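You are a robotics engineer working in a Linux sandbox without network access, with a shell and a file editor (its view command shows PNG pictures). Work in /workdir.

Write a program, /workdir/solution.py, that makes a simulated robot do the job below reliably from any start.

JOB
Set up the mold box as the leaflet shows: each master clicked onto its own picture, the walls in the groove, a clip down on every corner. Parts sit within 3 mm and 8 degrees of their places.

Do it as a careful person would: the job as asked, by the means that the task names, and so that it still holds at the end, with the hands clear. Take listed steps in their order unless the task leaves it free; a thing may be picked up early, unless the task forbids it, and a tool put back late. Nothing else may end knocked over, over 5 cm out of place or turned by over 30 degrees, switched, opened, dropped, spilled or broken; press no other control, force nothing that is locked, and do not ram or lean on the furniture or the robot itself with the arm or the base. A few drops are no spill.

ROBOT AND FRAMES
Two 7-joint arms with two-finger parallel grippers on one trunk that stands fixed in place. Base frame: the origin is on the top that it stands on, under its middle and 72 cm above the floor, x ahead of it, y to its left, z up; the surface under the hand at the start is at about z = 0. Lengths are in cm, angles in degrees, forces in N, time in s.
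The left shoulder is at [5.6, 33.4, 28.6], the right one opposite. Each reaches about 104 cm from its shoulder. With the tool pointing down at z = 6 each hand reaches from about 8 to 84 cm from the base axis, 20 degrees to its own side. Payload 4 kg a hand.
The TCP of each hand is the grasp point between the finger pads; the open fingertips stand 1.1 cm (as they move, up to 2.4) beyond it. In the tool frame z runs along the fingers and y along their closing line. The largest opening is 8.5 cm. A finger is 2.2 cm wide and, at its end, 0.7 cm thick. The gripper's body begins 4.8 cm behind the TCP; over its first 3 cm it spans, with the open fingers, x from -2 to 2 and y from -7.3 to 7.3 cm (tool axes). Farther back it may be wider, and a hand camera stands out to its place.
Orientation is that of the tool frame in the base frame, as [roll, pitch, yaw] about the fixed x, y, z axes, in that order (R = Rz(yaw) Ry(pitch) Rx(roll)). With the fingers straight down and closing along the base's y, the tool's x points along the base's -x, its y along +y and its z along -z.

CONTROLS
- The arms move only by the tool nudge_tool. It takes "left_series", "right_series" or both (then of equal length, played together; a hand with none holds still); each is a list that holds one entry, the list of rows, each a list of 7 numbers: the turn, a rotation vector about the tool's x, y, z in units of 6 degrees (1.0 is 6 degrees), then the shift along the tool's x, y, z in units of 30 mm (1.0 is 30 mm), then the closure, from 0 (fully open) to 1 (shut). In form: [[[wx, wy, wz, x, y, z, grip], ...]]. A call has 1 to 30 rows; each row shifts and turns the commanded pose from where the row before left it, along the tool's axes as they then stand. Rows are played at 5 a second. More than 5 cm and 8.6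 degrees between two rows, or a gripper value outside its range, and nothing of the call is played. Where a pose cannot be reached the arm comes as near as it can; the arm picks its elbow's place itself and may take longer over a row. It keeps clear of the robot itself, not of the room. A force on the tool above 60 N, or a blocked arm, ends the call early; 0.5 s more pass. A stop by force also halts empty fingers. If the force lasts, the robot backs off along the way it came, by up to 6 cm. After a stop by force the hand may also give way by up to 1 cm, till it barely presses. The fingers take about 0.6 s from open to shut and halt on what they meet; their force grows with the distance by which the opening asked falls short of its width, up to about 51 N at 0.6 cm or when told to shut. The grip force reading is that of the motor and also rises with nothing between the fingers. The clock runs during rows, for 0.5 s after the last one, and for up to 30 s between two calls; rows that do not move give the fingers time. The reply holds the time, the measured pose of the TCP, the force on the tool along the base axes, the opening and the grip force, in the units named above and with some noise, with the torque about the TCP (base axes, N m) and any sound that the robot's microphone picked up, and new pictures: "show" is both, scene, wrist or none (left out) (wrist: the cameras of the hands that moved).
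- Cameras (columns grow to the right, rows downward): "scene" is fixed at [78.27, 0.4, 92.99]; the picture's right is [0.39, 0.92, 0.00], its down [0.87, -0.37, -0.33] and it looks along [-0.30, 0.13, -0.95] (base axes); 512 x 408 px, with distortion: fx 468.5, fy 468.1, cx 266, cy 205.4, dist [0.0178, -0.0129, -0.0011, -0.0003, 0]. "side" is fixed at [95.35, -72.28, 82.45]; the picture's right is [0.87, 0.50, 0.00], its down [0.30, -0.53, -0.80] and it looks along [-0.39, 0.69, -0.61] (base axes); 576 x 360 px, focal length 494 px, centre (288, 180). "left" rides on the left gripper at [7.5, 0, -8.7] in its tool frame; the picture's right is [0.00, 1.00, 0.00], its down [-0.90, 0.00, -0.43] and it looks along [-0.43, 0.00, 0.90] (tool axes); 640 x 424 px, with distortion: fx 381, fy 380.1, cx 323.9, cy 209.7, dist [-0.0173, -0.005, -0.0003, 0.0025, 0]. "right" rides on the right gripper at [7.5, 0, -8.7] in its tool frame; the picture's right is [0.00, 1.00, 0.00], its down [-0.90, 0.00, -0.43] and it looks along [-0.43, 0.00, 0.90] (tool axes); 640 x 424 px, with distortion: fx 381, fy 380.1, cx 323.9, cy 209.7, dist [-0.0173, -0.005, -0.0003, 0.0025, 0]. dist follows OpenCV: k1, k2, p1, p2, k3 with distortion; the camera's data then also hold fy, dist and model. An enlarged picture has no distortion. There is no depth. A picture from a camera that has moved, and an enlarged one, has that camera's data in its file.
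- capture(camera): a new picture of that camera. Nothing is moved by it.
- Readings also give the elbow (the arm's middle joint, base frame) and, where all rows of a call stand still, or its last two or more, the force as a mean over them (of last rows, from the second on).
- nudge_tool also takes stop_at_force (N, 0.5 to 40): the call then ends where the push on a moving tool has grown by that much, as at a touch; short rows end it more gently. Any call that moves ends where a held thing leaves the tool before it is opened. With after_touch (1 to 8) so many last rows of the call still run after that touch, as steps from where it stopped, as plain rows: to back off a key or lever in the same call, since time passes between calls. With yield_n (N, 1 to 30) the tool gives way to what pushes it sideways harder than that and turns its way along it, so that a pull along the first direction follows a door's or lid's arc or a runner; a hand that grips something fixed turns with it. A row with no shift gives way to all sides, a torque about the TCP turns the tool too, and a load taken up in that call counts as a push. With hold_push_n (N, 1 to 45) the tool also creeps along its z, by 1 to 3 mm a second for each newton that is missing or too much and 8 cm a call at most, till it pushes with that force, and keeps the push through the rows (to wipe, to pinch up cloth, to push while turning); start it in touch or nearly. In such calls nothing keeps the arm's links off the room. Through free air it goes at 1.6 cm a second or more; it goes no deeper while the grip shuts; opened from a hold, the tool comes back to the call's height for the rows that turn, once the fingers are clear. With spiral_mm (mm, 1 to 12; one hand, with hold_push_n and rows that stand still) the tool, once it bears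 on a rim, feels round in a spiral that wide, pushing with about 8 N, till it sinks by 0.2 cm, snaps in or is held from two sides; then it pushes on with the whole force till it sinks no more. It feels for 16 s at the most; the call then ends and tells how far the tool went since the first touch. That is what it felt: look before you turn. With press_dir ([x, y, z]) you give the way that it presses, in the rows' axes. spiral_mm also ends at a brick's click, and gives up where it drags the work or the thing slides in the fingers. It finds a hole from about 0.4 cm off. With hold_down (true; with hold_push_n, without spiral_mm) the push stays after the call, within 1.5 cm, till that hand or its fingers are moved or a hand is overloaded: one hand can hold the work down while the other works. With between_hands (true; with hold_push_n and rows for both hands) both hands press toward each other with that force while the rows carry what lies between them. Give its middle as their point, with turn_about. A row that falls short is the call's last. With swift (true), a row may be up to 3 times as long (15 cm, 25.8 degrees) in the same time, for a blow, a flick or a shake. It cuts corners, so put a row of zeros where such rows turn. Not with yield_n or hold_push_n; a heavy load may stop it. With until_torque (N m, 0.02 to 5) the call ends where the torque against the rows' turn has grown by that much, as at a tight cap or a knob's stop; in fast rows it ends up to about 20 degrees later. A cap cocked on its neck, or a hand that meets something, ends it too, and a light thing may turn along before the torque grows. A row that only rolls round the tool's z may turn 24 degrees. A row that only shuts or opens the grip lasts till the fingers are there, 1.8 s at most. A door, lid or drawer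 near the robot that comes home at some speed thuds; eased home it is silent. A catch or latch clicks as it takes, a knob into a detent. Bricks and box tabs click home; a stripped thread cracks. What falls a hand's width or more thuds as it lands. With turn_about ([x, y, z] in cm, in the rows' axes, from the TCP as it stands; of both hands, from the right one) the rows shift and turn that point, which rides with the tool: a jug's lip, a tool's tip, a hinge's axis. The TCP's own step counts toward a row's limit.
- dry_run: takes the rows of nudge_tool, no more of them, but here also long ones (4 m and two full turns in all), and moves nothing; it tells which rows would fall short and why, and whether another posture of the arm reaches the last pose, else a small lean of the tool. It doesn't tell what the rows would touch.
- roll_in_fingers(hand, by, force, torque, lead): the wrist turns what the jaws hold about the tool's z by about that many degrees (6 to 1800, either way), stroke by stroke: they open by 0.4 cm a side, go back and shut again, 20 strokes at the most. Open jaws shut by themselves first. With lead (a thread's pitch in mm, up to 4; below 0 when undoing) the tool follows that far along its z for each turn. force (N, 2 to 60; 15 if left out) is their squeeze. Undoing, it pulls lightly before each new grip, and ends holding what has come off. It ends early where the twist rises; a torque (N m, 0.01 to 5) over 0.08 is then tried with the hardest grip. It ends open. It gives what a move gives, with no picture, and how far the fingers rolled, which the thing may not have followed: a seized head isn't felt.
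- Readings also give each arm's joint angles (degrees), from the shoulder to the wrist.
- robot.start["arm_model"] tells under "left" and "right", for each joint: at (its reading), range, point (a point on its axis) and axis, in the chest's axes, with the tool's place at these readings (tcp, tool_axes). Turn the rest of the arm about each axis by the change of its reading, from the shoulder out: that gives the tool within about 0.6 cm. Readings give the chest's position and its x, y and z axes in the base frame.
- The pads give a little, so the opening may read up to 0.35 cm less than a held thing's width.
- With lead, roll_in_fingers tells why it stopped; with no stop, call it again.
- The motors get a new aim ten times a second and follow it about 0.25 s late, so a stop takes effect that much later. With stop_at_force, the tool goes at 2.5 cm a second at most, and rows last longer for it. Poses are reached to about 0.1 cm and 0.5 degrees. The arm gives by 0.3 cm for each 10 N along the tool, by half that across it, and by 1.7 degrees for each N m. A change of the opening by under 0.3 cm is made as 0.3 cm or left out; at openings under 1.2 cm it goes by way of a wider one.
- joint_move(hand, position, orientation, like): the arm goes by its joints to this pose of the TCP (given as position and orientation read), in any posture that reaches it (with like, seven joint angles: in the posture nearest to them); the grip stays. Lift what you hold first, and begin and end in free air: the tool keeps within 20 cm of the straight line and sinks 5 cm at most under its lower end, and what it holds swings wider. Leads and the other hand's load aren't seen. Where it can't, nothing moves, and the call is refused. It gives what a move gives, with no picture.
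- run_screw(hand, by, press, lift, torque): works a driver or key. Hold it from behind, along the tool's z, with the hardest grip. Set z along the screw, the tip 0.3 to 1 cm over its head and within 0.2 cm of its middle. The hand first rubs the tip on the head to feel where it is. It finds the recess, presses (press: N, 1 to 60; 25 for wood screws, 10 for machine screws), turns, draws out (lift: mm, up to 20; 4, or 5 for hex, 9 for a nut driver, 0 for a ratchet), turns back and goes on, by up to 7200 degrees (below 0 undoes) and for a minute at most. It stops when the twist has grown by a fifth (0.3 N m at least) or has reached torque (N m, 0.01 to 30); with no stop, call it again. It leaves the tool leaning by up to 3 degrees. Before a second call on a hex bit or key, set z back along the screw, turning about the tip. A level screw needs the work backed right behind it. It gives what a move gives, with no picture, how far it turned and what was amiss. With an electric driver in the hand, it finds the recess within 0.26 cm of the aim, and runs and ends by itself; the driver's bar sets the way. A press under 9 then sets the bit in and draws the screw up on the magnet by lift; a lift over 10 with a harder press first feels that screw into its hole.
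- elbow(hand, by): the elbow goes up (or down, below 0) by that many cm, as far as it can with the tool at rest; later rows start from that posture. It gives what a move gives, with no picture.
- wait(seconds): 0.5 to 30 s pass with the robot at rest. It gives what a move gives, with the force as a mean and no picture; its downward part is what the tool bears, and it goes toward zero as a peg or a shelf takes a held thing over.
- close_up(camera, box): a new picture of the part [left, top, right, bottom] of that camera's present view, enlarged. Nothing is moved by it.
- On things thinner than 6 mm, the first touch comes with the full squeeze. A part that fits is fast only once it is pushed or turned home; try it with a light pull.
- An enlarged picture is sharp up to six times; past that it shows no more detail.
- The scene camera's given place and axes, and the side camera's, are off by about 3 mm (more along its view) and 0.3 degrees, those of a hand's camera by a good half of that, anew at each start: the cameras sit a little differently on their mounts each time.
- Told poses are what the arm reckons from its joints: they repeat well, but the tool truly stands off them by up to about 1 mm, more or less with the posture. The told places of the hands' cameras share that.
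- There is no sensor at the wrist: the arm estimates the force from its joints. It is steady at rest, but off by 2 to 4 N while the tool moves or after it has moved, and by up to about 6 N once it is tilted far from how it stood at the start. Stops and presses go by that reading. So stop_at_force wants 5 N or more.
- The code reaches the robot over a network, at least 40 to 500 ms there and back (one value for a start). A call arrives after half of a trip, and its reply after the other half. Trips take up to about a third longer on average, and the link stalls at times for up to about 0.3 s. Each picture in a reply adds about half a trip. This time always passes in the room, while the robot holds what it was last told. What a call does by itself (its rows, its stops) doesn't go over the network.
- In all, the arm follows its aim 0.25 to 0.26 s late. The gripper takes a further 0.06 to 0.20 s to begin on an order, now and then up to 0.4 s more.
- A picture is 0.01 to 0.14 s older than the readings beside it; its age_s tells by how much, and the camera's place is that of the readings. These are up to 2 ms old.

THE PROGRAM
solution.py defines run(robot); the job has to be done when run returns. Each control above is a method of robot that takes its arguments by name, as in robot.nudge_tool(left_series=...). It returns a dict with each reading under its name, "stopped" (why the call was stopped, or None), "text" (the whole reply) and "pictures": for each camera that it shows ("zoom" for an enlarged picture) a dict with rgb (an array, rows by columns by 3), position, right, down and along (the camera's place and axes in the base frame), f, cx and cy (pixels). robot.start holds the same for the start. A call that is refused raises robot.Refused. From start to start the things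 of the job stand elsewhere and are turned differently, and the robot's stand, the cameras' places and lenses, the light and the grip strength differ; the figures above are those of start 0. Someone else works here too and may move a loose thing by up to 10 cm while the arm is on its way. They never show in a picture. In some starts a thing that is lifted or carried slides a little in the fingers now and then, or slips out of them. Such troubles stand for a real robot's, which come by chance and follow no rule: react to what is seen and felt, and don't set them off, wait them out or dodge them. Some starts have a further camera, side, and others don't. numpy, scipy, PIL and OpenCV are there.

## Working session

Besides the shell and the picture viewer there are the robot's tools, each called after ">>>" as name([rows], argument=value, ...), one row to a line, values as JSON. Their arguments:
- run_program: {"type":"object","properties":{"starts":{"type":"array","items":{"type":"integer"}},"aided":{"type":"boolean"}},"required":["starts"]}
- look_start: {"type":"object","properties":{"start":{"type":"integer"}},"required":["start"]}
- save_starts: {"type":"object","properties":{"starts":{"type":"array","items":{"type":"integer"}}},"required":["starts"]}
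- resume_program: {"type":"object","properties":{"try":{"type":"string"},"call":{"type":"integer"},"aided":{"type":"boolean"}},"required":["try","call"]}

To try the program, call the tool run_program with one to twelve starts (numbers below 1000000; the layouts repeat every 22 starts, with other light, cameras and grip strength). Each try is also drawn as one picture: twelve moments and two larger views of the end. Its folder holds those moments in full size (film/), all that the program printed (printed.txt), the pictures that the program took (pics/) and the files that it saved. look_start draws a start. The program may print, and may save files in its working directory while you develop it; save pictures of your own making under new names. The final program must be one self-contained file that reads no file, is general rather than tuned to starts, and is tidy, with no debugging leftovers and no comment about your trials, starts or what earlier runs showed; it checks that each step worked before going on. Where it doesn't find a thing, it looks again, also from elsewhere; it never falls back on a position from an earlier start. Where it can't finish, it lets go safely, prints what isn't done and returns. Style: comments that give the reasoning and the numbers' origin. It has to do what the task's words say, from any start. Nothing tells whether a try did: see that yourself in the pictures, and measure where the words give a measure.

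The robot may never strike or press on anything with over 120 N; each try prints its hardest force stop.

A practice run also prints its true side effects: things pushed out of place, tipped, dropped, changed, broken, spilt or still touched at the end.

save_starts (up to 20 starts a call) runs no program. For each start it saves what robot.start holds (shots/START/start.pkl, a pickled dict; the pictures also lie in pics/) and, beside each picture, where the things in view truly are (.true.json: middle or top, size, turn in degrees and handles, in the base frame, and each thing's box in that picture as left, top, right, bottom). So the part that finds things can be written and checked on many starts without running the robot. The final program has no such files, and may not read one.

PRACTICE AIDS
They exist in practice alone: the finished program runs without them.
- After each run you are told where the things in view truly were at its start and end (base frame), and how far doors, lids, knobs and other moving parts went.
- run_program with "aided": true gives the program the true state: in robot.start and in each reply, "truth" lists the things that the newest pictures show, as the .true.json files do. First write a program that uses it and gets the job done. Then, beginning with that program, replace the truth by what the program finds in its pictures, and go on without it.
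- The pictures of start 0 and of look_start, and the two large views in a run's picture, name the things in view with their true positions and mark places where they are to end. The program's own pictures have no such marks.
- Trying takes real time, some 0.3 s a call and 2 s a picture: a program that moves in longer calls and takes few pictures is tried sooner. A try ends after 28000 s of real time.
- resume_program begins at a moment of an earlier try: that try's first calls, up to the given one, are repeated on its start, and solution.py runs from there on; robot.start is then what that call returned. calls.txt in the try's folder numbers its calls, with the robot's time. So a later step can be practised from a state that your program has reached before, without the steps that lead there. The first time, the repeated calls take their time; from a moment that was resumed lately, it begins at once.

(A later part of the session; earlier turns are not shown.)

```bash
cd /workdir && for s in 1030 1024 1039 1033; do echo == $s; grep -h "lowered.*wall\|spiral \|SETBACK\|sounded\|FAKE\|sits.*wall" runs/030_start$s/log.txt | cut -c1-150; done
```

```text
== 1030
#161 297s FAKE 0.7 
#173 314s lowered long wall 0.68 [-0.1 -1.   1.9] [0.24 0.13 0.14] <-0.06 0.03 0.00|-0.3 0.0 -0.0>  
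#176 319s sounded 0.69  
#187 332s lowered long wall 0.78 [0.4 1.  2.4] [0.03 0.04 0.31] <0.04 0.05 -0.00|-0.3 -0.0 -0.0>  
#188 336s spiral -0.04 [ 0.8 -0.6  3.2] <-0.05 0.04 0.00|-0.2 -0.0 0.2> the left tool went since the first touch: [0.06, 0.09, -0.79] / stopped in row
#192 339s sits left long wall 0.88 23 <0.00 0.00 0.00|0.0 0.0 0.0> TRUE [45.3, -2.9, 4.0] y45.0 t0 [o047]
#200 352s FAKE 1.1 
#212 367s lowered long wall 1.08 [-0.5 -0.6  1.7] [ 0.35 -0.04  0.16] <-0.02 0.02 -0.00|-0.1 0.0 -0.0>  
#215 372s sounded 1.06  
#226 385s lowered long wall 0.03 [-0.5 -1.6  4.7] [ 0.51 -0.02  0.17] <0.01 -0.04 0.00|0.3 -0.1 0.3>  
#230 389s sits left long wall 0.83 23 <0.00 -0.02 0.00|0.0 0.0 -0.0> TRUE [39.2, 3.1, 4.0] y46.0 t0 [o056]
#239 403s FAKE 1.4 
#245 420s spiral <0.21 0.30 -1.41|1.2 -0.2 -0.5> the left tool went since the first touch: [-0.37, 0.1, 0.0] / stopped in row 5 (left hand): it sank a
#255 434s FAKE 0.75 
#267 455s lowered short wall 0.73 [-0.2 -0.6  2.6] [0.11 0.01 0.41] <0.04 0.02 -0.00|0.2 0.1 0.3>  
#270 465s sounded 0.72  
#281 484s lowered short wall -0.01 [ 1.6 -1.4  1.3] [0.35 0.31 0.16] <-0.09 -0.02 0.00|0.1 -0.2 -0.0>  
#285 487s sits left short wall 0.9 14 <-0.00 -0.04 0.00|0.0 0.0 -0.2> TRUE [38.1, -4.2, 4.0] y136.0 t0 [o069]
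#293 499s FAKE 0 
#305 520s lowered short wall 0.03 [ 0.6 -0.1  1.7] [0.2  0.11 0.12] <-0.03 0.03 -0.00|-0.1 0.1 -0.3>  
#309 523s sits left short wall 0.88 15 <-0.00 0.00 0.00|0.0 0.0 0.3> TRUE [46.4, 4.4, 4.0] y136.0 t0 [o076]
#466 748s SETBACK the clip doesnt show in its place [(0.0, ), (3.56, )] 
#472 759s sits left long wall 0.83 19 <0.00 0.01 0.00|0.0 0.0 -0.3> TRUE [39.2, 3.1, 4.0] y46.0 t0 [o115]
#473 759s sits left long wall 0.82 19 <-0.00 0.00 0.00|0.0 0.0 0.4> TRUE [45.3, -2.8, 4.0] y46.0 t0 [o116]
#474 759s sits left short wall 0.78 13 <-0.00 0.02 0.00|0.0 0.0 0.0> TRUE [46.5, 4.5, 4.0] y136.0 t3 [o117]
#475 759s sits left short wall 0.95 12 <-0.00 -0.02 0.00|0.0 0.0 -0.0> TRUE [38.1, -4.1, 4.0] y136.0 t0 [o118]
#493 786s SETBACK the clip has moved [(4.52, ), (3.56, )] 
#499 796s sits left long wall 0.86 19 <-0.00 -0.06 0.00|0.0 0.0 0.2> TRUE [39.2, 3.1, 4.0] y46.0 t0 [o132]
#500 796s sits left long wall 0.76 21 <0.00 -0.01 0.00|0.0 0.0 0.4> TRUE [45.3, -2.8, 4.0] y46.0 t0 [o133]
#501 796s sits left short wall 0.69 18 <-0.00 0.01 0.00|0.0 0.0 -0.0> TRUE [46.5, 4.5, 4.0] y136.0 t3 [o134]
#502 796s sits left short wall 0.89 12 <0.00 -0.03 0.00|0.0 0.0 -0.1> TRUE [38.1, -4.1, 4.0] y136.0 t0 [o135]
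#515 814s SETBACK the clip isnt where it was [(4.52, ), (3.56, )] 
#522 828s sits left long wall 0.85 19 <0.00 0.00 0.00|0.0 0.0 -0.3> TRUE [39.2, 3.1, 4.0] y46.0 t0 [o144]
#523 828s sits left long wall 0.76 21 <0.00 -0.01 0.00|0.0 0.0 0.4> TRUE [45.3, -2.8, 4.0] y46.0 t0 [o145]
#524 828s sits left short wall 0.68 18 <-0.00 0.01 0.00|0.0 0.0 -0.0> TRUE [46.5, 4.5, 4.0] y136.0 t3 [o146]
#525 828s sits left short wall 0.95 12 <-0.00 -0.02 0.00|0.0 0.0 -0.0> TRUE [38.1, -4.1, 4.0] y136.0 t0 [o147]
#552 867s SETBACK the clip isnt where it was [(4.52, ), (3.56, )] 
#558 878s sits left long wall 0.84 19 <-0.00 0.01 0.00|0.0 0.0 -0.3> TRUE [39.2, 3.1, 4.0] y46.0 t0 [o171]
#559 878s sits left long wall 0.75 21 <-0.00 -0.01 0.00|0.0 0.0 0.4> TRUE [45.3, -2.8, 4.0] y46.0 t0 [o172]
#560 878s sits left short wall 0.69 18 <0.00 0.01 0.00|0.0 0.0 -0.0> TRUE [46.5, 4.5, 4.0] y136.0 t3 [o173]
#561 878s sits left short wall 0.93 12 <0.00 -0.03 0.00|0.0 0.0 -0.0> TRUE [38.1, -4.1, 4.0] y136.0 t0 [o174]
#628 987s SETBACK the clip isnt where it was [(3.59, ), (3.56, )] 
#634 998s sits left long wall 0.84 19 <-0.00 0.01 0.00|0.0 0.0 -0.3> TRUE [39.2, 3.1, 4.0] y46.0 t0 [o233]
#635 998s sits left long wall 0.75 21 <-0.00 -0.02 0.00|0.0 0.0 0.4> TRUE [45.3, -2.8, 4.0] y46.0 t0 [o234]
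#636 998s sits left short wall 0.7 18 <-0.00 0.01 0.00|0.0 0.0 -0.0> TRUE [46.5, 4.5, 4.0] y136.0 t3 [o235]
#637 998s sits left short wall 0.92 12 <-0.00 -0.02 0.00|0.0 0.0 -0.1> TRUE [38.1, -4.1, 4.0] y136.0 t0 [o236]
#697 1097s SETBACK the clip isnt where it was [(3.59, ), (3.56, )] 
== 1024
#159 279s FAKE 0.7 
#169 293s lowered long wall 0.71 [-0.8  0.4  2.3] [-0.06  0.01  0.11] <-0.00 0.03 0.00|0.1 0.0 0.0>  
#172 298s sounded 0.68  
#183 311s lowered long wall -0.02 [ 0.2 -0.6  3.7] [0.19 0.05 0.12] <0.02 0.04 0.00|0.1 -0.0 0.3>  
#187 314s sits right long wall 0.96 23 <0.00 0.03 0.00|0.0 0.0 -0.1> TRUE [54.8, 0.2, 4.0] y91.0 t0 [o047]
#195 327s FAKE 1.1 
#207 342s lowered long wall 1.15 [-0.3 -0.2  2.4] [ 0.16 -0.05  0.09] <0.09 0.11 -0.00|0.4 0.0 -0.1>  
#210 346s sounded 1.19  
#219 357s lowered long wall -0.06 [0.4 0.3 2.3] [-0.01  0.06  0.1 ] <0.04 0.04 -0.00|0.3 0.1 -0.3>  
#223 360s sits right long wall 0.97 23 <0.00 -0.01 0.00|0.0 0.0 -0.0> TRUE [46.2, 0.0, 4.0] y91.0 t0 [o056]
#233 376s FAKE 1.4 
#235 379s SETBACK the short wall slipped out of the fingers [(8.51, ), (0.0, stopped in row 5 (right hand): the held thing left the tool; the comma)] 
#242 390s sits left long wall 0.86 28 <0.00 -0.02 0.00|0.0 0.0 -0.0> TRUE [46.2, 0.0, 4.0] y91.0 t0 [o062]
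#243 390s sits left long wall 0.93 29 <0.00 -0.00 0.00|0.0 0.0 -0.0> TRUE [54.7, 0.1, 4.0] y91.0 t0 [o063]
#265 420s FAKE 0.75 
#267 424s SETBACK the short wall slipped out of the fingers [(0.0, stopped in row 7 (left hand): the held thing left the tool; the comman), (0.0, )] 
#273 434s sits left long wall 0.88 28 <0.00 -0.02 0.00|0.0 0.0 -0.0> TRUE [46.2, 0.0, 4.0] y91.0 t0 [o076]
#274 434s sits left long wall 0.93 29 <0.00 -0.00 0.00|0.0 0.0 -0.0> TRUE [54.7, 0.1, 4.0] y91.0 t0 [o077]
#332 542s SETBACK the short wall had to be slid into the open [(0.0, ), (0.0, )] 
#338 552s sits left long wall 0.87 28 <0.00 -0.01 0.00|0.0 0.0 -0.0> TRUE [46.2, 0.0, 4.0] y91.0 t0 [o100]
#339 552s sits left long wall 0.93 29 <0.00 0.00 0.00|0.0 0.0 0.0> TRUE [54.7, 0.1, 4.0] y91.0 t0 [o101]
#355 573s FAKE 0 
#386 631s spiral <0.17 -0.15 0.01|0.4 0.4 -0.4> the left tool went since the first touch: [0.11, -0.07, -1.4] / stopped in row 5 (left hand): it sank 
#397 650s FAKE 0 
#398 651s SETBACK the short wall slipped out of the fingers [(1.48, ), (0.0, stopped in row 5 (right hand): the held thing left the tool; the comma)] 
#404 660s sits left long wall 0.87 28 <0.00 -0.02 0.00|0.0 0.0 0.0> TRUE [46.2, 0.0, 4.0] y91.0 t0 [o119]
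#405 660s sits left long wall 0.93 28 <-0.00 -0.00 0.00|0.0 0.0 -0.0> TRUE [54.7, 0.1, 4.0] y91.0 t0 [o120]
#421 684s FAKE 0 
#429 701s lowered short wall -0.0 [0.5 0.3 2.4] [-0.06  0.03 -0.04] <-0.03 -0.01 -0.00|-0.0 -0.0 0.2>  
#433 704s sits right short wall 0.95 14 <0.00 -0.02 0.00|0.0 0.0 -0.1> TRUE [50.6, -6.0, 4.0] y1.0 t0 [o133]
#442 717s FAKE 0 
#448 724s SETBACK the short wall slipped out of the fingers [(2.48, ), (0.0, heard: thud / stopped in row 6 (right hand): the held thing left the tool
#455 737s sits left long wall 0.87 28 <0.00 -0.01 0.00|0.0 0.0 0.0> TRUE [46.2, 0.0, 4.0] y91.0 t0 [o138]
#456 737s sits left long wall 0.95 24 <-0.00 0.00 0.00|0.0 0.0 0.1> TRUE [54.7, 0.1, 4.0] y91.0 t0 [o139]
#457 737s sits left short wall 0.88 17 <-0.00 -0.01 0.00|0.0 0.0 -0.1> TRUE [50.6, -6.0, 4.0] y1.0 t0 [o140]
#471 764s SETBACK the short wall had to be slid into the open [(2.48, ), (0.0, )] 
== 1039
#175 322s FAKE 0.7 
#187 339s lowered long wall 0.68 [ 0.6 -0.2  0.7] [ 0.13  0.3  -0.04] <0.02 -0.02 0.00|-0.0 -0.1 -0.2>  
#190 344s sounded 0.67  
#197 353s lowered long wall -0.0 [-1.4  0.2  3.5] [ 0.06  0.15 -0.19] <0.05 -0.06 0.00|-0.1 0.1 0.2>  
#201 357s sits left long wall 0.92 23 <-0.00 0.00 0.00|0.0 0.0 -0.1> TRUE [54.3, 10.0, 4.0] y90.0 t0 [o051]
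#209 370s FAKE 1.1 
#218 382s lowered long wall 1.12 [-0.5  0.4  0.5] [-0.08  0.14  0.06] <0.08 -0.06 0.00|0.0 -0.1 -0.1>  
#221 387s sounded 1.1  
#229 397s lowered long wall -0.06 [-0.3 -1.   3.4] [0.25 0.09 0.03] <0.02 -0.01 0.00|-0.1 0.1 -0.2>  
#233 400s sits left long wall 0.9 23 <0.00 -0.01 0.00|0.0 0.0 -0.0> TRUE [45.8, 9.9, 4.0] y90.0 t0 [o060]
#244 417s FAKE 1.4 
#253 446s spiral <0.04 0.14 -1.45|0.8 -0.1 0.5> the left tool went since the first touch: [-0.02, -0.06, 0.01] 
#265 462s FAKE 0.75 
#272 476s lowered short wall 0.72 [-1.3 -0.3  1. ] [ 0.04 -0.12 -0.1 ] <0.01 -0.04 0.00|0.2 -0.2 0.1>  
#275 486s sounded 0.73  
#282 500s lowered short wall -0.03 [-1.1  0.8  0.7] [-0.07 -0.02 -0.16] <0.05 0.02 0.00|-0.1 -0.1 0.1>  
#286 503s sits left short wall 0.88 14 <0.00 0.01 0.00|0.0 0.0 0.1> TRUE [50.1, 4.0, 4.0] y180.0 t0 [o073]
#296 519s FAKE 0 
#304 534s lowered short wall 0.04 [-0.5  0.2  0.9] [-0.03  0.07 -0.13] <-0.03 -0.02 -0.00|0.0 0.0 0.3>  
#308 537s sits left short wall 0.82 14 <0.00 -0.02 0.00|0.0 0.0 -0.2> TRUE [50.0, 16.1, 4.0] y180.0 t0 [o080]
#456 739s sits left long wall 0.96 20 <0.00 0.00 0.00|0.0 0.0 -0.1> TRUE [54.3, 10.1, 4.0] y90.0 t0 [o114]
#457 739s sits left long wall 0.93 20 <-0.00 -0.01 0.00|0.0 0.0 0.2> TRUE [45.8, 10.0, 4.0] y90.0 t0 [o115]
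#458 739s sits left short wall 0.89 13 <-0.00 -0.01 0.00|0.0 0.0 -0.3> TRUE [50.0, 16.0, 4.0] y180.0 t0 [o116]
#459 739s sits left short wall 0.78 12 <0.00 0.00 0.00|0.0 0.0 0.6> TRUE [50.1, 4.0, 4.0] y180.0 t0 [o117]
== 1033
#58 147s SETBACK the star slipped out of the fingers [(8.53, ), (0.0, stopped in row 18 (right hand): the held thing left the tool; the comm)] 
#108 210s SETBACK the star has turned in the fingers [(3.02, ), (0.0, )] 
#143 275s SETBACK the star slipped in the fingers [(4.03, ), (1.84, stops so far: 1, the hardest at 60 N / stopped in row 11 (right hand): the force o
#148 284s SETBACK the star slipped out of the fingers [(4.03, ), (0.0, stops so far: 1, the hardest at 60 N / stopped in row 8 (right hand): the held 
#224 399s SETBACK the heart slipped out of the fingers [(0.0, stops so far: 1, the hardest at 60 N / stopped in row 9 (left hand): the held thing left
#359 631s FAKE 0.7 
#371 648s lowered long wall 0.67 [0.4 0.8 0.7] [-0.1  -0.02  0.14] <-0.00 -0.05 0.00|0.1 0.0 0.0> stops so far: 1, the hardest at 60 N 
#374 653s sounded 0.7 stops so far: 1, the hardest at 60 N 
#383 664s lowered long wall -0.06 [-0.4  1.8  3.9] [0.03 0.05 0.19] <0.02 -0.06 -0.00|-0.3 0.1 -0.0> stops so far: 1, the hardest at 60 N 
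#387 667s sits left long wall 0.95 23 <-0.00 -0.01 0.00|0.0 0.0 0.0> TRUE [54.0, 11.4, 4.0] y94.0 t0 [o137]
#397 682s FAKE 1.1 
#409 698s lowered long wall 1.13 [-0.1  1.6  0. ] [-0.19 -0.02  0.15] <-0.03 0.01 -0.00|0.3 0.1 0.2> stops so far: 1, the hardest at 60 N 
#412 703s sounded 1.64 stops so far: 1, the hardest at 60 N 
#423 716s lowered long wall 0.01 [0.1 1.5 5.4] [0.05 0.19 0.16] <-0.01 -0.03 -0.00|0.3 0.1 0.1> stops so far: 1, the hardest at 60 N 
#427 720s sits left long wall 0.9 24 <0.00 -0.02 0.00|0.0 0.0 0.0> TRUE [45.5, 10.8, 4.0] y94.0 t0 [o146]
#438 737s FAKE 1.4 
#446 764s spiral <-0.18 -0.07 -1.34|-0.9 0.6 2.1> the left tool went since the first touch: [-0.16, 0.04, -0.01] / stops so far: 1, the hardest at 60 
#461 785s FAKE 0.75 
#468 799s lowered short wall 0.75 [0.7 0.9 0.5] [0.11 0.12 0.13] <-0.06 0.02 0.00|-0.2 0.1 -0.0> stops so far: 1, the hardest at 60 N 
#471 808s sounded 1.39 stops so far: 1, the hardest at 60 N 
#482 827s lowered short wall -0.02 [-3.3  2.9  4.7] [-0.13 -0.33  0.21] <-0.05 0.05 0.00|-0.1 0.1 0.0> stops so far: 1, the hardest at 60 N 
#486 830s sits left short wall 0.94 14 <0.00 -0.02 0.00|0.0 0.0 0.1> TRUE [50.2, 4.9, 4.0] y-176.0 t0 [o159]
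#499 850s FAKE 0 
#508 867s lowered short wall 0.04 [0.2 0.7 1.4] [-0.17 -0.05  0.07] <0.04 -0.02 -0.00|0.1 -0.0 0.1> stops so far: 1, the hardest at 60 N 
#512 870s sits left short wall 0.93 14 <-0.00 0.01 0.00|0.0 0.0 -0.0> TRUE [49.5, 16.9, 4.0] y-176.0 t0 [o166]
#662 1079s sits left long wall 0.85 20 <0.00 -0.02 0.00|0.0 0.0 0.3> TRUE [54.1, 11.2, 4.0] y94.0 t0 [o200]
#663 1079s sits left long wall 0.91 20 <0.00 0.01 0.00|0.0 0.0 0.0> TRUE [45.6, 10.6, 4.0] y94.0 t0 [o201]
#664 1079s sits left short wall 0.93 13 <0.00 -0.03 0.00|0.0 0.0 0.0> TRUE [49.5, 16.9, 4.0] y-176.0 t0 [o202]
#665 1079s sits left short wall 0.86 12 <-0.00 0.00 0.00|0.0 0.0 0.3> TRUE [50.2, 4.9, 4.0] y-176.0 t0 [o203]
```

```bash
cd /workdir && awk -F'[# ]' '$2>=425 && $2<=560' runs/030_start1030/log.txt | grep -v " teal \|sits.*wall\|load0\|stop_at_force" | cut -c1-190 | head -70
```

```text
#426 691s sight right clip ((0.81), 1, <60.23 -5.78 0.80|0.0 0.0 -124.2>, <-0.00 0.03 0.00|-0.0 0.0 0.0>) TRUE [60.3, -5.7, 0.8] y-34.0 t0 [o102]
#428 693s near 0.84 <60.25 -5.80 0.78|0.0 0.0 -124.0> <0.00 0.03 -0.02|-0.0 -0.0 0.2> [o103]
#432 699s gripped 2.6 2.6 45.0 [-0.4  1.   1.6] 
#433 699s load 0.78 <-0.01 -0.00 0.00|0.2 0.0 0.6> 2.6 TRUE [60.3, -5.7, 0.8] y-34.0 t0 <60.26 -5.83 0.78|-0.5 -0.2 -124.3> [o104]
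#437 710s load 0.92 <0.01 -0.00 -0.00|0.0 -0.0 0.1> 2.6 TRUE [40.9, -15.6, 4.8] y136.0 t0 <40.79 -15.72 4.83|0.1 0.1 45.7> [o105]
#439 715s rested clip <0.01 -0.07 -0.04|0.2 0.1 -0.3> TRUE [41.1, -15.6, 1.8] y136.0 t0 
#442 718s plan clip right 0.28 grip <0.00 0.00 2.30|127.3 -127.3 0.0> 2.6 twists 251 263 leans 0 0 
#445 722s sight right clip ((0.88), 1, <41.00 -15.64 1.80|-0.0 -0.0 46.4>, <0.13 0.01 0.00|-0.0 0.0 0.6>) TRUE [41.1, -15.5, 1.8] y136.0 t0 [o106]
#447 724s near 0.96 <41.00 -15.64 1.85|-0.0 -0.0 46.4> <-0.00 -0.01 0.05|0.0 0.0 -0.1> [o107]
#450 728s gripped 2.6 2.6 45.6 [-1.1  0.   0.8] 
#451 728s load 0.95 <-0.01 -0.00 -0.00|0.0 0.0 -0.0> 2.6 TRUE [41.1, -15.6, 1.8] y136.0 t0 <40.98 -15.68 1.83|-0.0 0.0 46.4> [o108]
#454 734s plate right [(0.87), (0.87)] 22 <0.07 0.10 0.00|0.0 0.0 0.1> [o109]
#455 734s load 0.94 <0.00 -0.00 -0.00|-0.0 -0.0 -0.0> 2.6 TRUE [49.7, 1.6, 9.3] y-134.0 t0 <49.61 1.52 9.29|-0.1 -0.2 135.8> [o110]
#462 745s lowered clip 0.24 [1.3 0.8 0.4] [ 0.17 -0.02  0.09] <0.02 0.02 0.00|0.0 -0.1 0.1>  
#465 748s plate right [(0.81), (0.98)] 24 <-0.28 0.03 0.00|0.0 0.0 0.0> [o111]
#466 748s sits right clip 0.83 15 <-0.11 -0.29 0.00|0.0 0.0 1.4> TRUE [49.7, 1.6, 6.2] y-134.0 t14 [o112]
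#466 748s SETBACK the clip doesnt show in its place [(0.0, ), (3.56, )] 
#469 755s plate scene [(0.95)] 53 <-0.01 0.00 0.00|0.0 0.0 -0.1> [o113]
#471 759s plate left [(0.49), (0.98)] 42 <0.25 -0.11 0.00|0.0 0.0 -0.1> [o114]
#476 759s sits left clip 0.95 11 <-0.00 -0.07 0.00|0.0 0.0 -0.3> TRUE [35.0, -1.2, 6.2] y-134.0 t0 [o119]
#477 759s sits left clip 0.87 15 <0.02 -0.26 0.00|0.0 0.0 2.0> TRUE [43.5, 7.5, 6.2] y48.0 t4 [o120]
#478 759s sits left clip 0.95 15 <-0.03 0.03 0.00|0.0 0.0 -0.4> TRUE [41.1, -7.1, 6.2] y-134.0 t0 [o121]
#479 759s sits left clip 0.76 2 <-0.41 -0.43 0.00|0.0 0.0 -11.7> TRUE [49.7, 1.6, 6.2] y-134.0 t14 [o122]
#481 766s plate left [(0.96)] 47 <-0.02 -0.05 0.00|0.0 0.0 -0.0> [o123]
#482 766s sits left clip 0.67 18 <-0.06 -0.31 0.00|0.0 0.0 -2.3> TRUE [49.7, 1.6, 6.2] y-134.0 t14 [o124]
#484 770s plate left [(0.99)] 42 <0.03 0.07 0.00|0.0 0.0 0.0> [o125]
#485 770s sits left clip 0.88 9 <-0.10 -0.37 0.00|0.0 0.0 -0.8> TRUE [49.7, 1.6, 6.2] y-134.0 t14 [o126]
#487 776s sight scene clip ((0.86), 1, <49.89 1.40 7.73|13.4 8.0 44.6>, <-0.24 -0.14 1.53|13.5 -10.2 -90.3>) TRUE [49.7, 1.6, 6.2] y-134.0 t14 [o127]
#488 776s plan clip left 0.51 grip <0.60 -0.00 2.22|-0.0 -165.0 -0.0> 2.6 twists 168 45 leans 2 15 
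#491 784s sight left clip ((0.74), 1, <50.13 1.38 7.00|23.4 -0.6 134.5>, <-0.37 -0.18 -0.65|4.5 -2.1 0.5>) TRUE [49.7, 1.6, 6.2] y-134.0 t14 [o128]
#493 786s near 0.46 <50.03 1.48 6.70|20.7 2.7 135.0> <0.05 -0.04 -0.33|1.6 2.9 -0.3> [o129]
#493 786s SETBACK the clip has moved [(4.52, ), (3.56, )] 
#496 792s plate scene [(0.51), (0.89)] 57 <-0.26 0.10 0.00|0.0 0.0 0.1> [o130]
#498 796s plate left [(0.46), (0.98)] 42 <0.25 -0.08 0.00|0.0 0.0 -0.1> [o131]
#503 796s sits left clip 0.96 11 <-0.01 -0.06 0.00|0.0 0.0 -0.3> TRUE [35.0, -1.2, 6.2] y-134.0 t0 [o136]
#504 796s sits left clip 0.87 15 <0.01 -0.27 0.00|0.0 0.0 2.0> TRUE [43.5, 7.5, 6.2] y48.0 t4 [o137]
#505 796s sits left clip 0.96 15 <-0.03 0.04 0.00|0.0 0.0 -0.4> TRUE [41.1, -7.1, 6.2] y-134.0 t0 [o138]
#507 802s sight scene clip ((0.85), 1, <49.94 1.27 7.99|14.8 4.5 134.6>, <0.35 0.32 0.90|1.0 7.7 -1.3>) TRUE [49.7, 1.6, 6.2] y-134.0 t14 [o139]
#508 802s plan clip left 0.75 grip <0.60 -0.00 2.22|-0.0 -165.0 -0.0> 2.6 twists 159 45 leans 9 15 
#511 809s sight left clip ((0.76), 1, <50.73 0.94 6.70|-5.3 1.8 -134.3>, <-1.00 -0.49 -1.09|1.7 8.6 90.1>) TRUE [49.7, 1.6, 6.2] y-134.0 t14 [o140]
#512 809s plan clip left 0.21 grip <0.00 0.00 2.30|0.0 180.0 0.0> 2.6 twists 168 82 leans 4 0 
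#515 814s sight left clip ((0.42), 1, <50.29 1.13 3.70|84.7 35.9 35.9>, <0.30 -0.00 -3.02|64.9 -68.4 -68.0>) TRUE [49.7, 1.6, 6.2] y-134.0 t14 [o141]
#515 814s SETBACK the clip isnt where it was [(4.52, ), (3.56, )] 
#519 824s plate scene [(0.52), (0.92)] 57 <-0.25 0.08 0.00|0.0 0.0 0.1> [o142]
#521 828s plate left [(0.46), (0.98)] 42 <0.22 -0.10 0.00|0.0 0.0 -0.1> [o143]
#526 828s sits left clip 0.95 11 <-0.01 -0.06 0.00|0.0 0.0 -0.3> TRUE [35.0, -1.2, 6.2] y-134.0 t0 [o148]
#527 828s sits left clip 0.87 15 <0.01 -0.27 0.00|0.0 0.0 2.0> TRUE [43.5, 7.5, 6.2] y48.0 t4 [o149]
#528 828s sits left clip 0.96 15 <-0.03 0.04 0.00|0.0 0.0 -0.4> TRUE [41.1, -7.1, 6.2] y-134.0 t0 [o150]
#531 834s spot scene [42.3  8.7  2. ] None [o151]
#532 834s spot scene [48.9  2.5  2. ] (clip, (0.38), 33, <50.47 0.66 3.70|36.9 -104.9 -104.9>, TRUE [49.7, 1.6, 6.2] y-134.0 t14) [o152]
#533 834s spot scene [33.3 -0.7  2. ] None [o153]
#534 834s spot scene [39.9 -6.9  2. ] (clip, (0.46), 24, <42.22 -7.86 3.92|-18.0 -79.0 -46.2>, TRUE [41.1, -7.1, 6.2] y-134.0 t0) [o154]
#535 834s spot scene [55.8 -5.8  2. ] (clip, (0.56), 19, <55.91 -6.34 1.80|0.0 -0.0 45.0>, TRUE [49.7, 1.6, 6.2] y-134.0 t14) [o155]
#536 834s spot scene [41.8  0.4  2. ] (clip, (0.3), 19, <43.82 0.33 3.20|-0.0 0.0 -37.8>, TRUE [49.7, 1.6, 6.2] y-134.0 t14) [o156]
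#537 834s spot scene [ 48.2 -13.4   2. ] (clip, (0.47), 24, <50.20 -12.59 2.30|85.0 35.0 35.0>, TRUE [41.1, -7.1, 6.2] y-134.0 t0) [o157]
#538 834s spot scene [44.8  2.6  2. ] (clip, (0.48), 13, <46.04 3.40 4.11|-91.6 -61.7 -115.6>, TRUE [49.7, 1.6, 6.2] y-134.0 t14) [o158]
#539 834s spot scene [ 21.6 -21.6   2. ] (clip, (0.3), 17, <20.60 -22.59 1.48|-29.2 -11.5 -40.4>, TRUE [41.1, -7.1, 6.2] y-134.0 t0) [o159]
#540 834s spot scene [ 2.6 -2.1  2. ] None [o160]
#541 834s spot scene [ 18.6 -18.5   2. ] (clip, (0.31), 18, <17.18 -18.95 1.81|47.6 41.7 29.8>, TRUE [35.0, -1.2, 6.2] y-134.0 t0) [o161]
#542 834s spot scene [ 39.7 -34.6   2. ] (clip, (0.44), 24, <39.71 -35.86 1.11|8.5 -12.7 40.8>, TRUE [41.1, -7.1, 6.2] y-134.0 t0) [o162]
#543 834s spot scene [5.6 0.9 2. ] None [o163]
#544 834s spot scene [ 44.3 -31.1   2. ] (clip, (0.46), 30, <44.08 -30.55 1.87|103.7 -5.3 67.9>, TRUE [41.1, -7.1, 6.2] y-134.0 t0) [o164]
#545 834s spot scene [ 28.2 -45.4   2. ] (clip, (0.42), 21, <29.72 -45.77 0.80|0.0 0.0 129.9>, TRUE [41.1, -7.1, 6.2] y-134.0 t0) [o165]
#546 834s spot scene [ 16.2 -16.1   2. ] (clip, (0.31), 18, <14.64 -16.40 1.80|46.3 41.3 30.0>, TRUE [35.0, -1.2, 6.2] y-134.0 t0) [o166]
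#548 834s spot side [52.9  4.8  2. ] (clip, (0.78), 15, <51.83 4.78 2.08|-12.9 4.7 -133.3>, TRUE [49.7, 1.6, 6.2] y-134.0 t14) [o167]
#549 834s plan clip left 0.72 grip <0.00 0.00 2.30|180.0 -0.0 0.0> 2.6 twists 71 253 leans 11 0 
#552 867s sight left clip None TRUE [49.7, 1.6, 6.2] y-134.0 t14 [o168]
#552 867s SETBACK the clip isnt where it was [(4.52, ), (3.56, )] 
#555 874s plate scene [(0.52), (0.9)] 57 <-0.22 0.10 0.00|0.0 0.0 0.1> [o169]
#557 878s plate left [(0.49), (0.98)] 42 <0.22 -0.08 0.00|0.0 0.0 -0.1> [o170]
```

```bash
cd /workdir && dev/m 3 520 030_start1030:109,111,112,113,114,120; awk -F'[# ]' '$2>=305 && $2<=425' runs/030_start1030/log.txt | grep "plate\|lowered\|sits\|press\|SEATED\|touch" | cut -c1-190
```

```text
#305 520s lowered short wall 0.03 [ 0.6 -0.1  1.7] [0.2  0.11 0.12] <-0.03 0.03 -0.00|-0.1 0.1 -0.3>  
#308 523s plate left [(0.75), (0.75)] 49 <0.02 -0.02 0.00|0.0 0.0 -0.0> [o075]
#309 523s sits left short wall 0.88 15 <-0.00 0.00 0.00|0.0 0.0 0.3> TRUE [46.4, 4.4, 4.0] y136.0 t0 [o076]
#309 523s SEATED short wall TRUE [46.4, 4.4, 4.0] y136.0 t0 
#325 545s plate left [(0.97)] 31 <0.00 0.07 0.00|0.0 0.0 0.0> [o080]
#334 556s lowered clip 0.33 [-0.1 -0.2  3.2] [ 0.21 -0.08  0.1 ] <-0.03 0.05 -0.00|-0.0 0.3 -0.3>  
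#337 559s plate left [(0.97)] 29 <-0.04 0.01 0.00|0.0 0.0 -0.1> [o082]
#338 559s sits left clip 0.95 15 <0.02 -0.03 0.00|0.0 0.0 0.1> TRUE [43.3, 7.4, 6.2] y46.0 t0 [o083]
#342 566s touch [0.08 0.04 0.01] [ 1.5 -2.8  5.6] 
#343 567s press 1 [ 0.08  0.04 -0.01] [ 1.1 -1.4 14.4] False 
#344 569s SEATED clip TRUE [43.3, 7.4, 6.2] y46.0 t0 
#357 587s plate left [(0.98)] 24 <-0.02 -0.05 0.00|0.0 0.0 0.1> [o087]
#362 594s lowered clip 0.33 [-0.6 -1.3  1.6] [0.39 0.12 0.06] <0.00 -0.03 -0.00|0.2 0.2 0.4>  
#365 597s plate left [(0.98)] 25 <0.00 0.01 0.00|0.0 0.0 0.0> [o089]
#366 597s sits left clip 0.95 15 <-0.05 -0.06 0.00|0.0 0.0 -0.5> TRUE [35.0, -1.2, 6.2] y-135.0 t0 [o090]
#370 603s touch [-0.01 -0.08  0.01] [ 0.5 -0.9  6.5] 
#371 604s press 1 [-0.03 -0.08 -0.01] [ 0.  -0.3 15.3] False 
#372 606s SEATED clip TRUE [35.0, -1.2, 6.2] y-135.0 t0 
#401 654s plate left [(0.99)] 22 <0.02 -0.00 0.00|0.0 0.0 -0.0> [o098]
#410 666s lowered clip 0.42 [ 0.3 -1.8  4.3] [ 0.41 -0.06  0.11] <-0.01 -0.05 -0.00|-0.3 0.1 0.3>  
#413 669s plate left [(0.98)] 25 <-0.02 -0.00 0.00|0.0 0.0 -0.1> [o100]
#414 669s sits left clip 0.96 15 <-0.07 0.02 0.00|0.0 0.0 -0.4> TRUE [41.2, -7.1, 6.2] y-134.0 t0 [o101]
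#418 675s touch [ 0.06 -0.03  0.01] [ 0.3 -1.1  5. ] 
#420 678s press 2 [ 0.04 -0.02 -0.02] [ 0.  -0.8 17.3] False 
#421 680s SEATED clip TRUE [41.1, -7.1, 6.2] y-134.0 t0 
```

View /workdir/view/a.png

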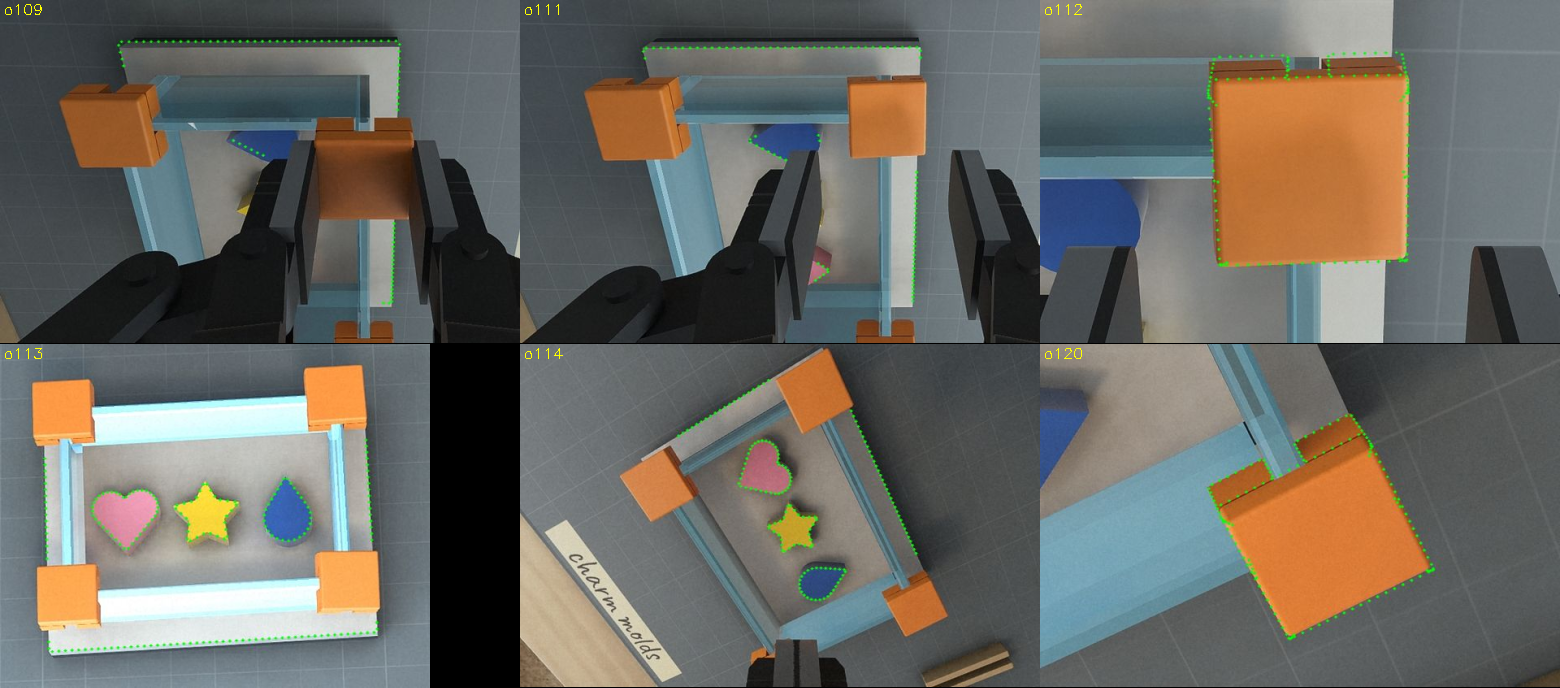

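```bash
cd /workdir && awk -F'[# ]' '$2>=223 && $2<=472' runs/030_start1024/log.txt | grep -v " teal \|sits.*wall\|load0\|stop_at_force\| plate \| spot \|sight scene clip" | cut -c1-200 | head -70
```

```text
#223 360s SEATED long wall TRUE [46.2, 0.0, 4.0] y91.0 t0 
#224 360s plan short wall right 0.36 grip <0.00 0.00 2.64|180.0 0.0 0.0> 0.5 twists 232 211 leans 0 0 
#227 366s sight right short wall ((0.66), (0.97), <43.94 15.52 3.40|-0.0 0.0 0.1>, <0.00 -0.04 0.00|-0.0 -0.0 0.2>) TRUE [44.0, 15.5, 3.4] y-180.0 t0 [o057]
#227 366s outline 0.95 <43.95 15.51 3.40|0.0 -0.0 -0.1> [o058]
#229 370s near 0.96 <43.93 15.55 3.40|0.0 -0.0 -0.1> <-0.01 0.04 0.00|-0.0 0.0 0.0> [o059]
#233 376s gripped 0.49 0.5 48.2 [1.7 1.1 0.9] 
#233 376s FAKE 1.4 
#235 379s   > nudge_tool {} [stopped in row 5 (right hand): the held thing left the tool; the commanded pose is now the] 
#235 379s SETBACK the short wall slipped out of the fingers [(8.51, ), (0.0, stopped in row 5 (right hand): the held thing left the tool; the comma)] 
#245 395s sight scene short wall ((0.65), (0.64), <43.97 22.50 3.40|-0.0 0.0 -0.0>, <-0.01 0.02 0.00|-0.0 -0.0 -179.9>) TRUE [44.0, 22.5, 3.4] y-180.0 t0 [o064]
#246 395s sight scene short wall ((0.39), (0.6), <44.71 12.05 3.40|0.0 -0.0 8.9>, <0.78 -3.49 0.00|-0.0 -0.0 9.0>) TRUE [44.6, 9.9, 1.3] y-171.0 t90 [o065]
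#253 395s plan short wall left 0.53 grip <0.00 0.00 2.64|0.0 180.0 0.0> 0.5 twists 196 222 leans 0 0 
#256 407s sight left short wall ((0.72), (0.71), <44.20 22.55 3.40|0.0 0.0 -0.1>, <-0.23 -0.05 -0.00|-0.0 -0.0 179.9>) TRUE [44.0, 22.5, 3.4] y-180.0 t0 [o071]
#256 407s outline 0.92 <44.20 22.55 3.40|0.0 -0.0 179.9> [o072]
#258 410s near 0.98 <44.19 22.48 3.40|0.0 -0.0 180.0> <0.01 0.07 0.00|0.0 0.0 0.1> [o073]
#265 420s gripped 0.49 0.5 47.8 [ 0.3 -0.6  0.7] 
#265 420s FAKE 0.75 
#267 424s   > nudge_tool {} [stopped in row 7 (left hand): the held thing left the tool; the commanded pose is now the ] 
#267 424s SETBACK the short wall slipped out of the fingers [(0.0, stopped in row 7 (left hand): the held thing left the tool; the comman), (0.0, )] 
#276 439s sight scene None None TRUE [43.5, 11.5, 1.8] y-168.0 t90 [o078]
#281 439s sight scene short wall ((0.77), (1.0), <43.37 11.58 1.25|89.6 9.3 9.3>, <-0.88 0.00 -1.84|-0.0 3.0 0.0>) TRUE [44.6, 9.9, 1.3] y-171.0 t90 [o083]
#309 494s plan clip right 0.3 grip <0.00 0.00 2.30|0.0 180.0 0.0> 2.6 twists 210 255 leans 0 0 
#312 505s sight right clip ((0.84), 1, <38.35 9.22 1.80|0.0 -0.0 -157.1>, <0.01 -0.03 -0.00|0.0 0.0 0.2>) TRUE [38.4, 9.2, 1.8] y23.0 t0 [o094]
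#314 506s near 0.89 <38.32 9.21 1.83|0.0 -0.0 -157.3> <0.03 -0.00 0.03|0.0 -0.0 -0.1> [o095]
#319 514s gripped 2.59 2.6 50.4 [-0.1  0.1  1.6] 
#320 514s load 0.84 <0.01 -0.02 0.00|0.0 0.0 -0.2> 2.59 TRUE [38.4, 9.2, 1.8] y23.0 t0 <38.31 9.25 1.85|-0.0 -0.1 -157.1> [o096]
#323 519s load 0.94 <-0.00 -0.01 -0.00|-0.0 -0.0 0.3> 2.59 TRUE [38.0, 0.1, 4.7] y-29.0 t0 <37.95 0.08 4.68|0.4 -0.1 151.0> [o097]
#324 522s rested clip <0.02 -0.07 -0.01|0.1 -0.2 -0.1> TRUE [38.0, 0.1, 1.8] y-29.0 t0 
#331 540s dragged short wall [-5.2 -3.   0. ] <4.49 -3.74 -0.37|-0.2 -0.5 -0.1>  TRUE [44.6, 9.9, 1.2] y-171.0 t90 
#332 542s SETBACK the short wall had to be slid into the open [(0.0, ), (0.0, )] 
#345 556s sight scene short wall ((0.76), (1.0), <38.37 8.59 1.25|89.6 9.5 9.5>, <-0.13 0.00 -0.07|-0.0 0.2 -0.0>) TRUE [38.5, 8.6, 1.6] y-168.0 t90 [o106]
#348 556s plan short wall right 1.74 grip <-2.20 2.01 0.00|90.0 0.0 0.0> 4.8 twists 222 222 leans 0 0 
#351 567s sight right short wall ((0.78), (1.0), <38.38 8.62 1.25|89.6 9.8 9.8>, <0.02 -0.00 -0.03|-0.0 0.3 0.0>) TRUE [38.5, 8.6, 1.6] y-168.0 t90 [o108]
#353 569s near 0.66 <38.39 8.63 1.25|89.6 9.7 9.7> <0.01 0.00 0.00|0.0 -0.1 -0.0> [o109]
#355 573s gripped 4.81 4.8 50.6 [0.  0.4 2.3] 
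#355 573s FAKE 0 
#359 576s meet 4.0 [53.  0. 19.] 76 71 leans 30 90 
#362 584s load 0.8 <0.00 -0.08 -0.00|-0.0 0.0 -0.4> 4.81 TRUE [51.9, 0.1, 16.1] y0.0 t90 <52.03 0.08 15.97|-29.7 110.7 110.5> [o110]
#365 592s offer 0.79 <0.36 0.17 -0.00|0.0 0.0 3.0> [o111]
#369 596s offer 0.77 <0.54 0.18 -0.00|-0.0 -0.0 3.0> [o112]
#377 608s taken 0.49 0.5 <2.00 0.00 2.64|0.0 180.0 0.0> [-3.1  0.7  0.7] 
#383 622s load 0.75 <-0.00 -0.00 -0.00|0.0 0.0 -0.1> 0.49 TRUE [43.3, -19.4, 6.4] y-90.0 t1 <43.45 -18.87 6.46|0.4 -0.1 90.1> [o113]
#386 631s   > nudge_tool {hold_push_n: 8, spiral_mm: 3} [stopped in row 5 (left hand): it sank and bears again, or is held from two sides; the comm] 
#386 631s spiral <0.17 -0.15 0.01|0.4 0.4 -0.4> the left tool went since the first touch: [0.11, -0.07, -1.4] / stopped in row 5 (left hand): it sank and bears again, or is held from 
#386 631s rested short wall <0.17 -0.15 0.01|0.4 0.4 -0.4> TRUE [43.5, -19.7, 3.4] y-90.0 t0 
#390 638s plan short wall right 0.33 grip <0.00 0.00 2.64|180.0 0.0 0.0> 0.5 twists 111 210 leans 0 0 
#393 643s sight right short wall ((0.7), (0.83), <43.45 -19.65 3.40|0.0 -0.0 90.2>, <-0.70 -0.01 0.00|-0.0 -0.0 0.2>) TRUE [43.5, -19.7, 3.4] y-90.0 t0 [o114]
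#393 643s outline 0.9 <43.45 -19.65 3.40|0.0 -0.0 90.2> [o115]
#395 646s near 0.9 <43.40 -19.70 3.40|0.0 -0.0 90.1> <-0.05 0.04 0.00|0.0 -0.0 -0.1> [o116]
#397 650s gripped 0.49 0.5 47.3 [0.3 0.9 2.7] 
#397 650s FAKE 0 
#398 651s   > nudge_tool {} [stopped in row 5 (right hand): the held thing left the tool; the commanded pose is now the] 
#398 651s SETBACK the short wall slipped out of the fingers [(1.48, ), (0.0, stopped in row 5 (right hand): the held thing left the tool; the comma)] 
#411 664s sight scene short wall ((0.61), (0.65), <43.44 -19.56 3.40|-0.0 -0.0 89.9>, <0.15 -0.04 0.00|0.0 -0.0 -0.1>) TRUE [43.5, -19.7, 3.4] y-90.0 t0 [o125]
#412 664s sight scene short wall ((0.79), (1.0), <44.49 9.88 1.25|89.8 7.0 7.0>, <0.00 0.00 -0.00|0.0 0.0 -0.0>) TRUE [44.6, 9.9, 1.3] y-171.0 t90 [o126]
#413 664s plan short wall right 0.85 grip <0.00 0.00 2.64|0.0 180.0 0.0> 0.5 twists 290 211 leans 0 0 
#417 677s sight right short wall ((0.73), (0.88), <43.48 -19.63 3.40|-0.0 -0.0 89.9>, <-0.08 -0.04 -0.00|0.0 0.0 -0.1>) TRUE [43.5, -19.7, 3.4] y-90.0 t0 [o127]
#417 677s outline 0.93 <43.48 -19.63 3.40|-0.0 -0.0 89.9> [o128]
#419 680s near 0.71 <43.48 -19.64 3.40|-0.0 -0.0 89.1> <-0.01 0.00 0.00|0.0 0.0 -0.8> [o129]
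#421 684s gripped 0.52 0.5 47.9 [-0.6  0.2  2. ] 
#421 684s FAKE 0 
#425 690s load 0.85 <0.00 -0.03 0.00|0.0 -0.0 0.1> 0.49 TRUE [50.8, -6.0, 10.8] y1.0 t0 <50.75 -5.96 10.84|0.1 0.6 -179.5> [o131]
#429 701s lowered short wall -0.0 [0.5 0.3 2.4] [-0.06  0.03 -0.04] <-0.03 -0.01 -0.00|-0.0 -0.0 0.2>  
#433 704s SEATED short wall TRUE [50.6, -6.0, 4.0] y1.0 t0 
#434 704s plan short wall right 1.02 grip <-2.20 2.01 0.00|90.0 0.0 0.0> 4.8 twists 221 221 leans 0 0 
#437 710s sight right short wall ((0.84), (1.0), <44.49 9.90 1.25|89.8 7.0 7.0>, <-0.00 -0.00 -0.02|-0.0 0.0 0.0>) TRUE [44.6, 9.9, 1.3] y-171.0 t90 [o134]
#439 712s near 0.83 <44.49 9.89 1.25|89.8 7.0 7.0> <-0.00 0.00 0.00|-0.0 -0.0 -0.0> [o135]
#442 717s gripped 4.81 4.8 50.8 [ 0.3 -0.2  0. ] 
#442 717s FAKE 0 
#446 720s meet 4.0 [53.  0. 19.] 77 71 leans 30 90 
```

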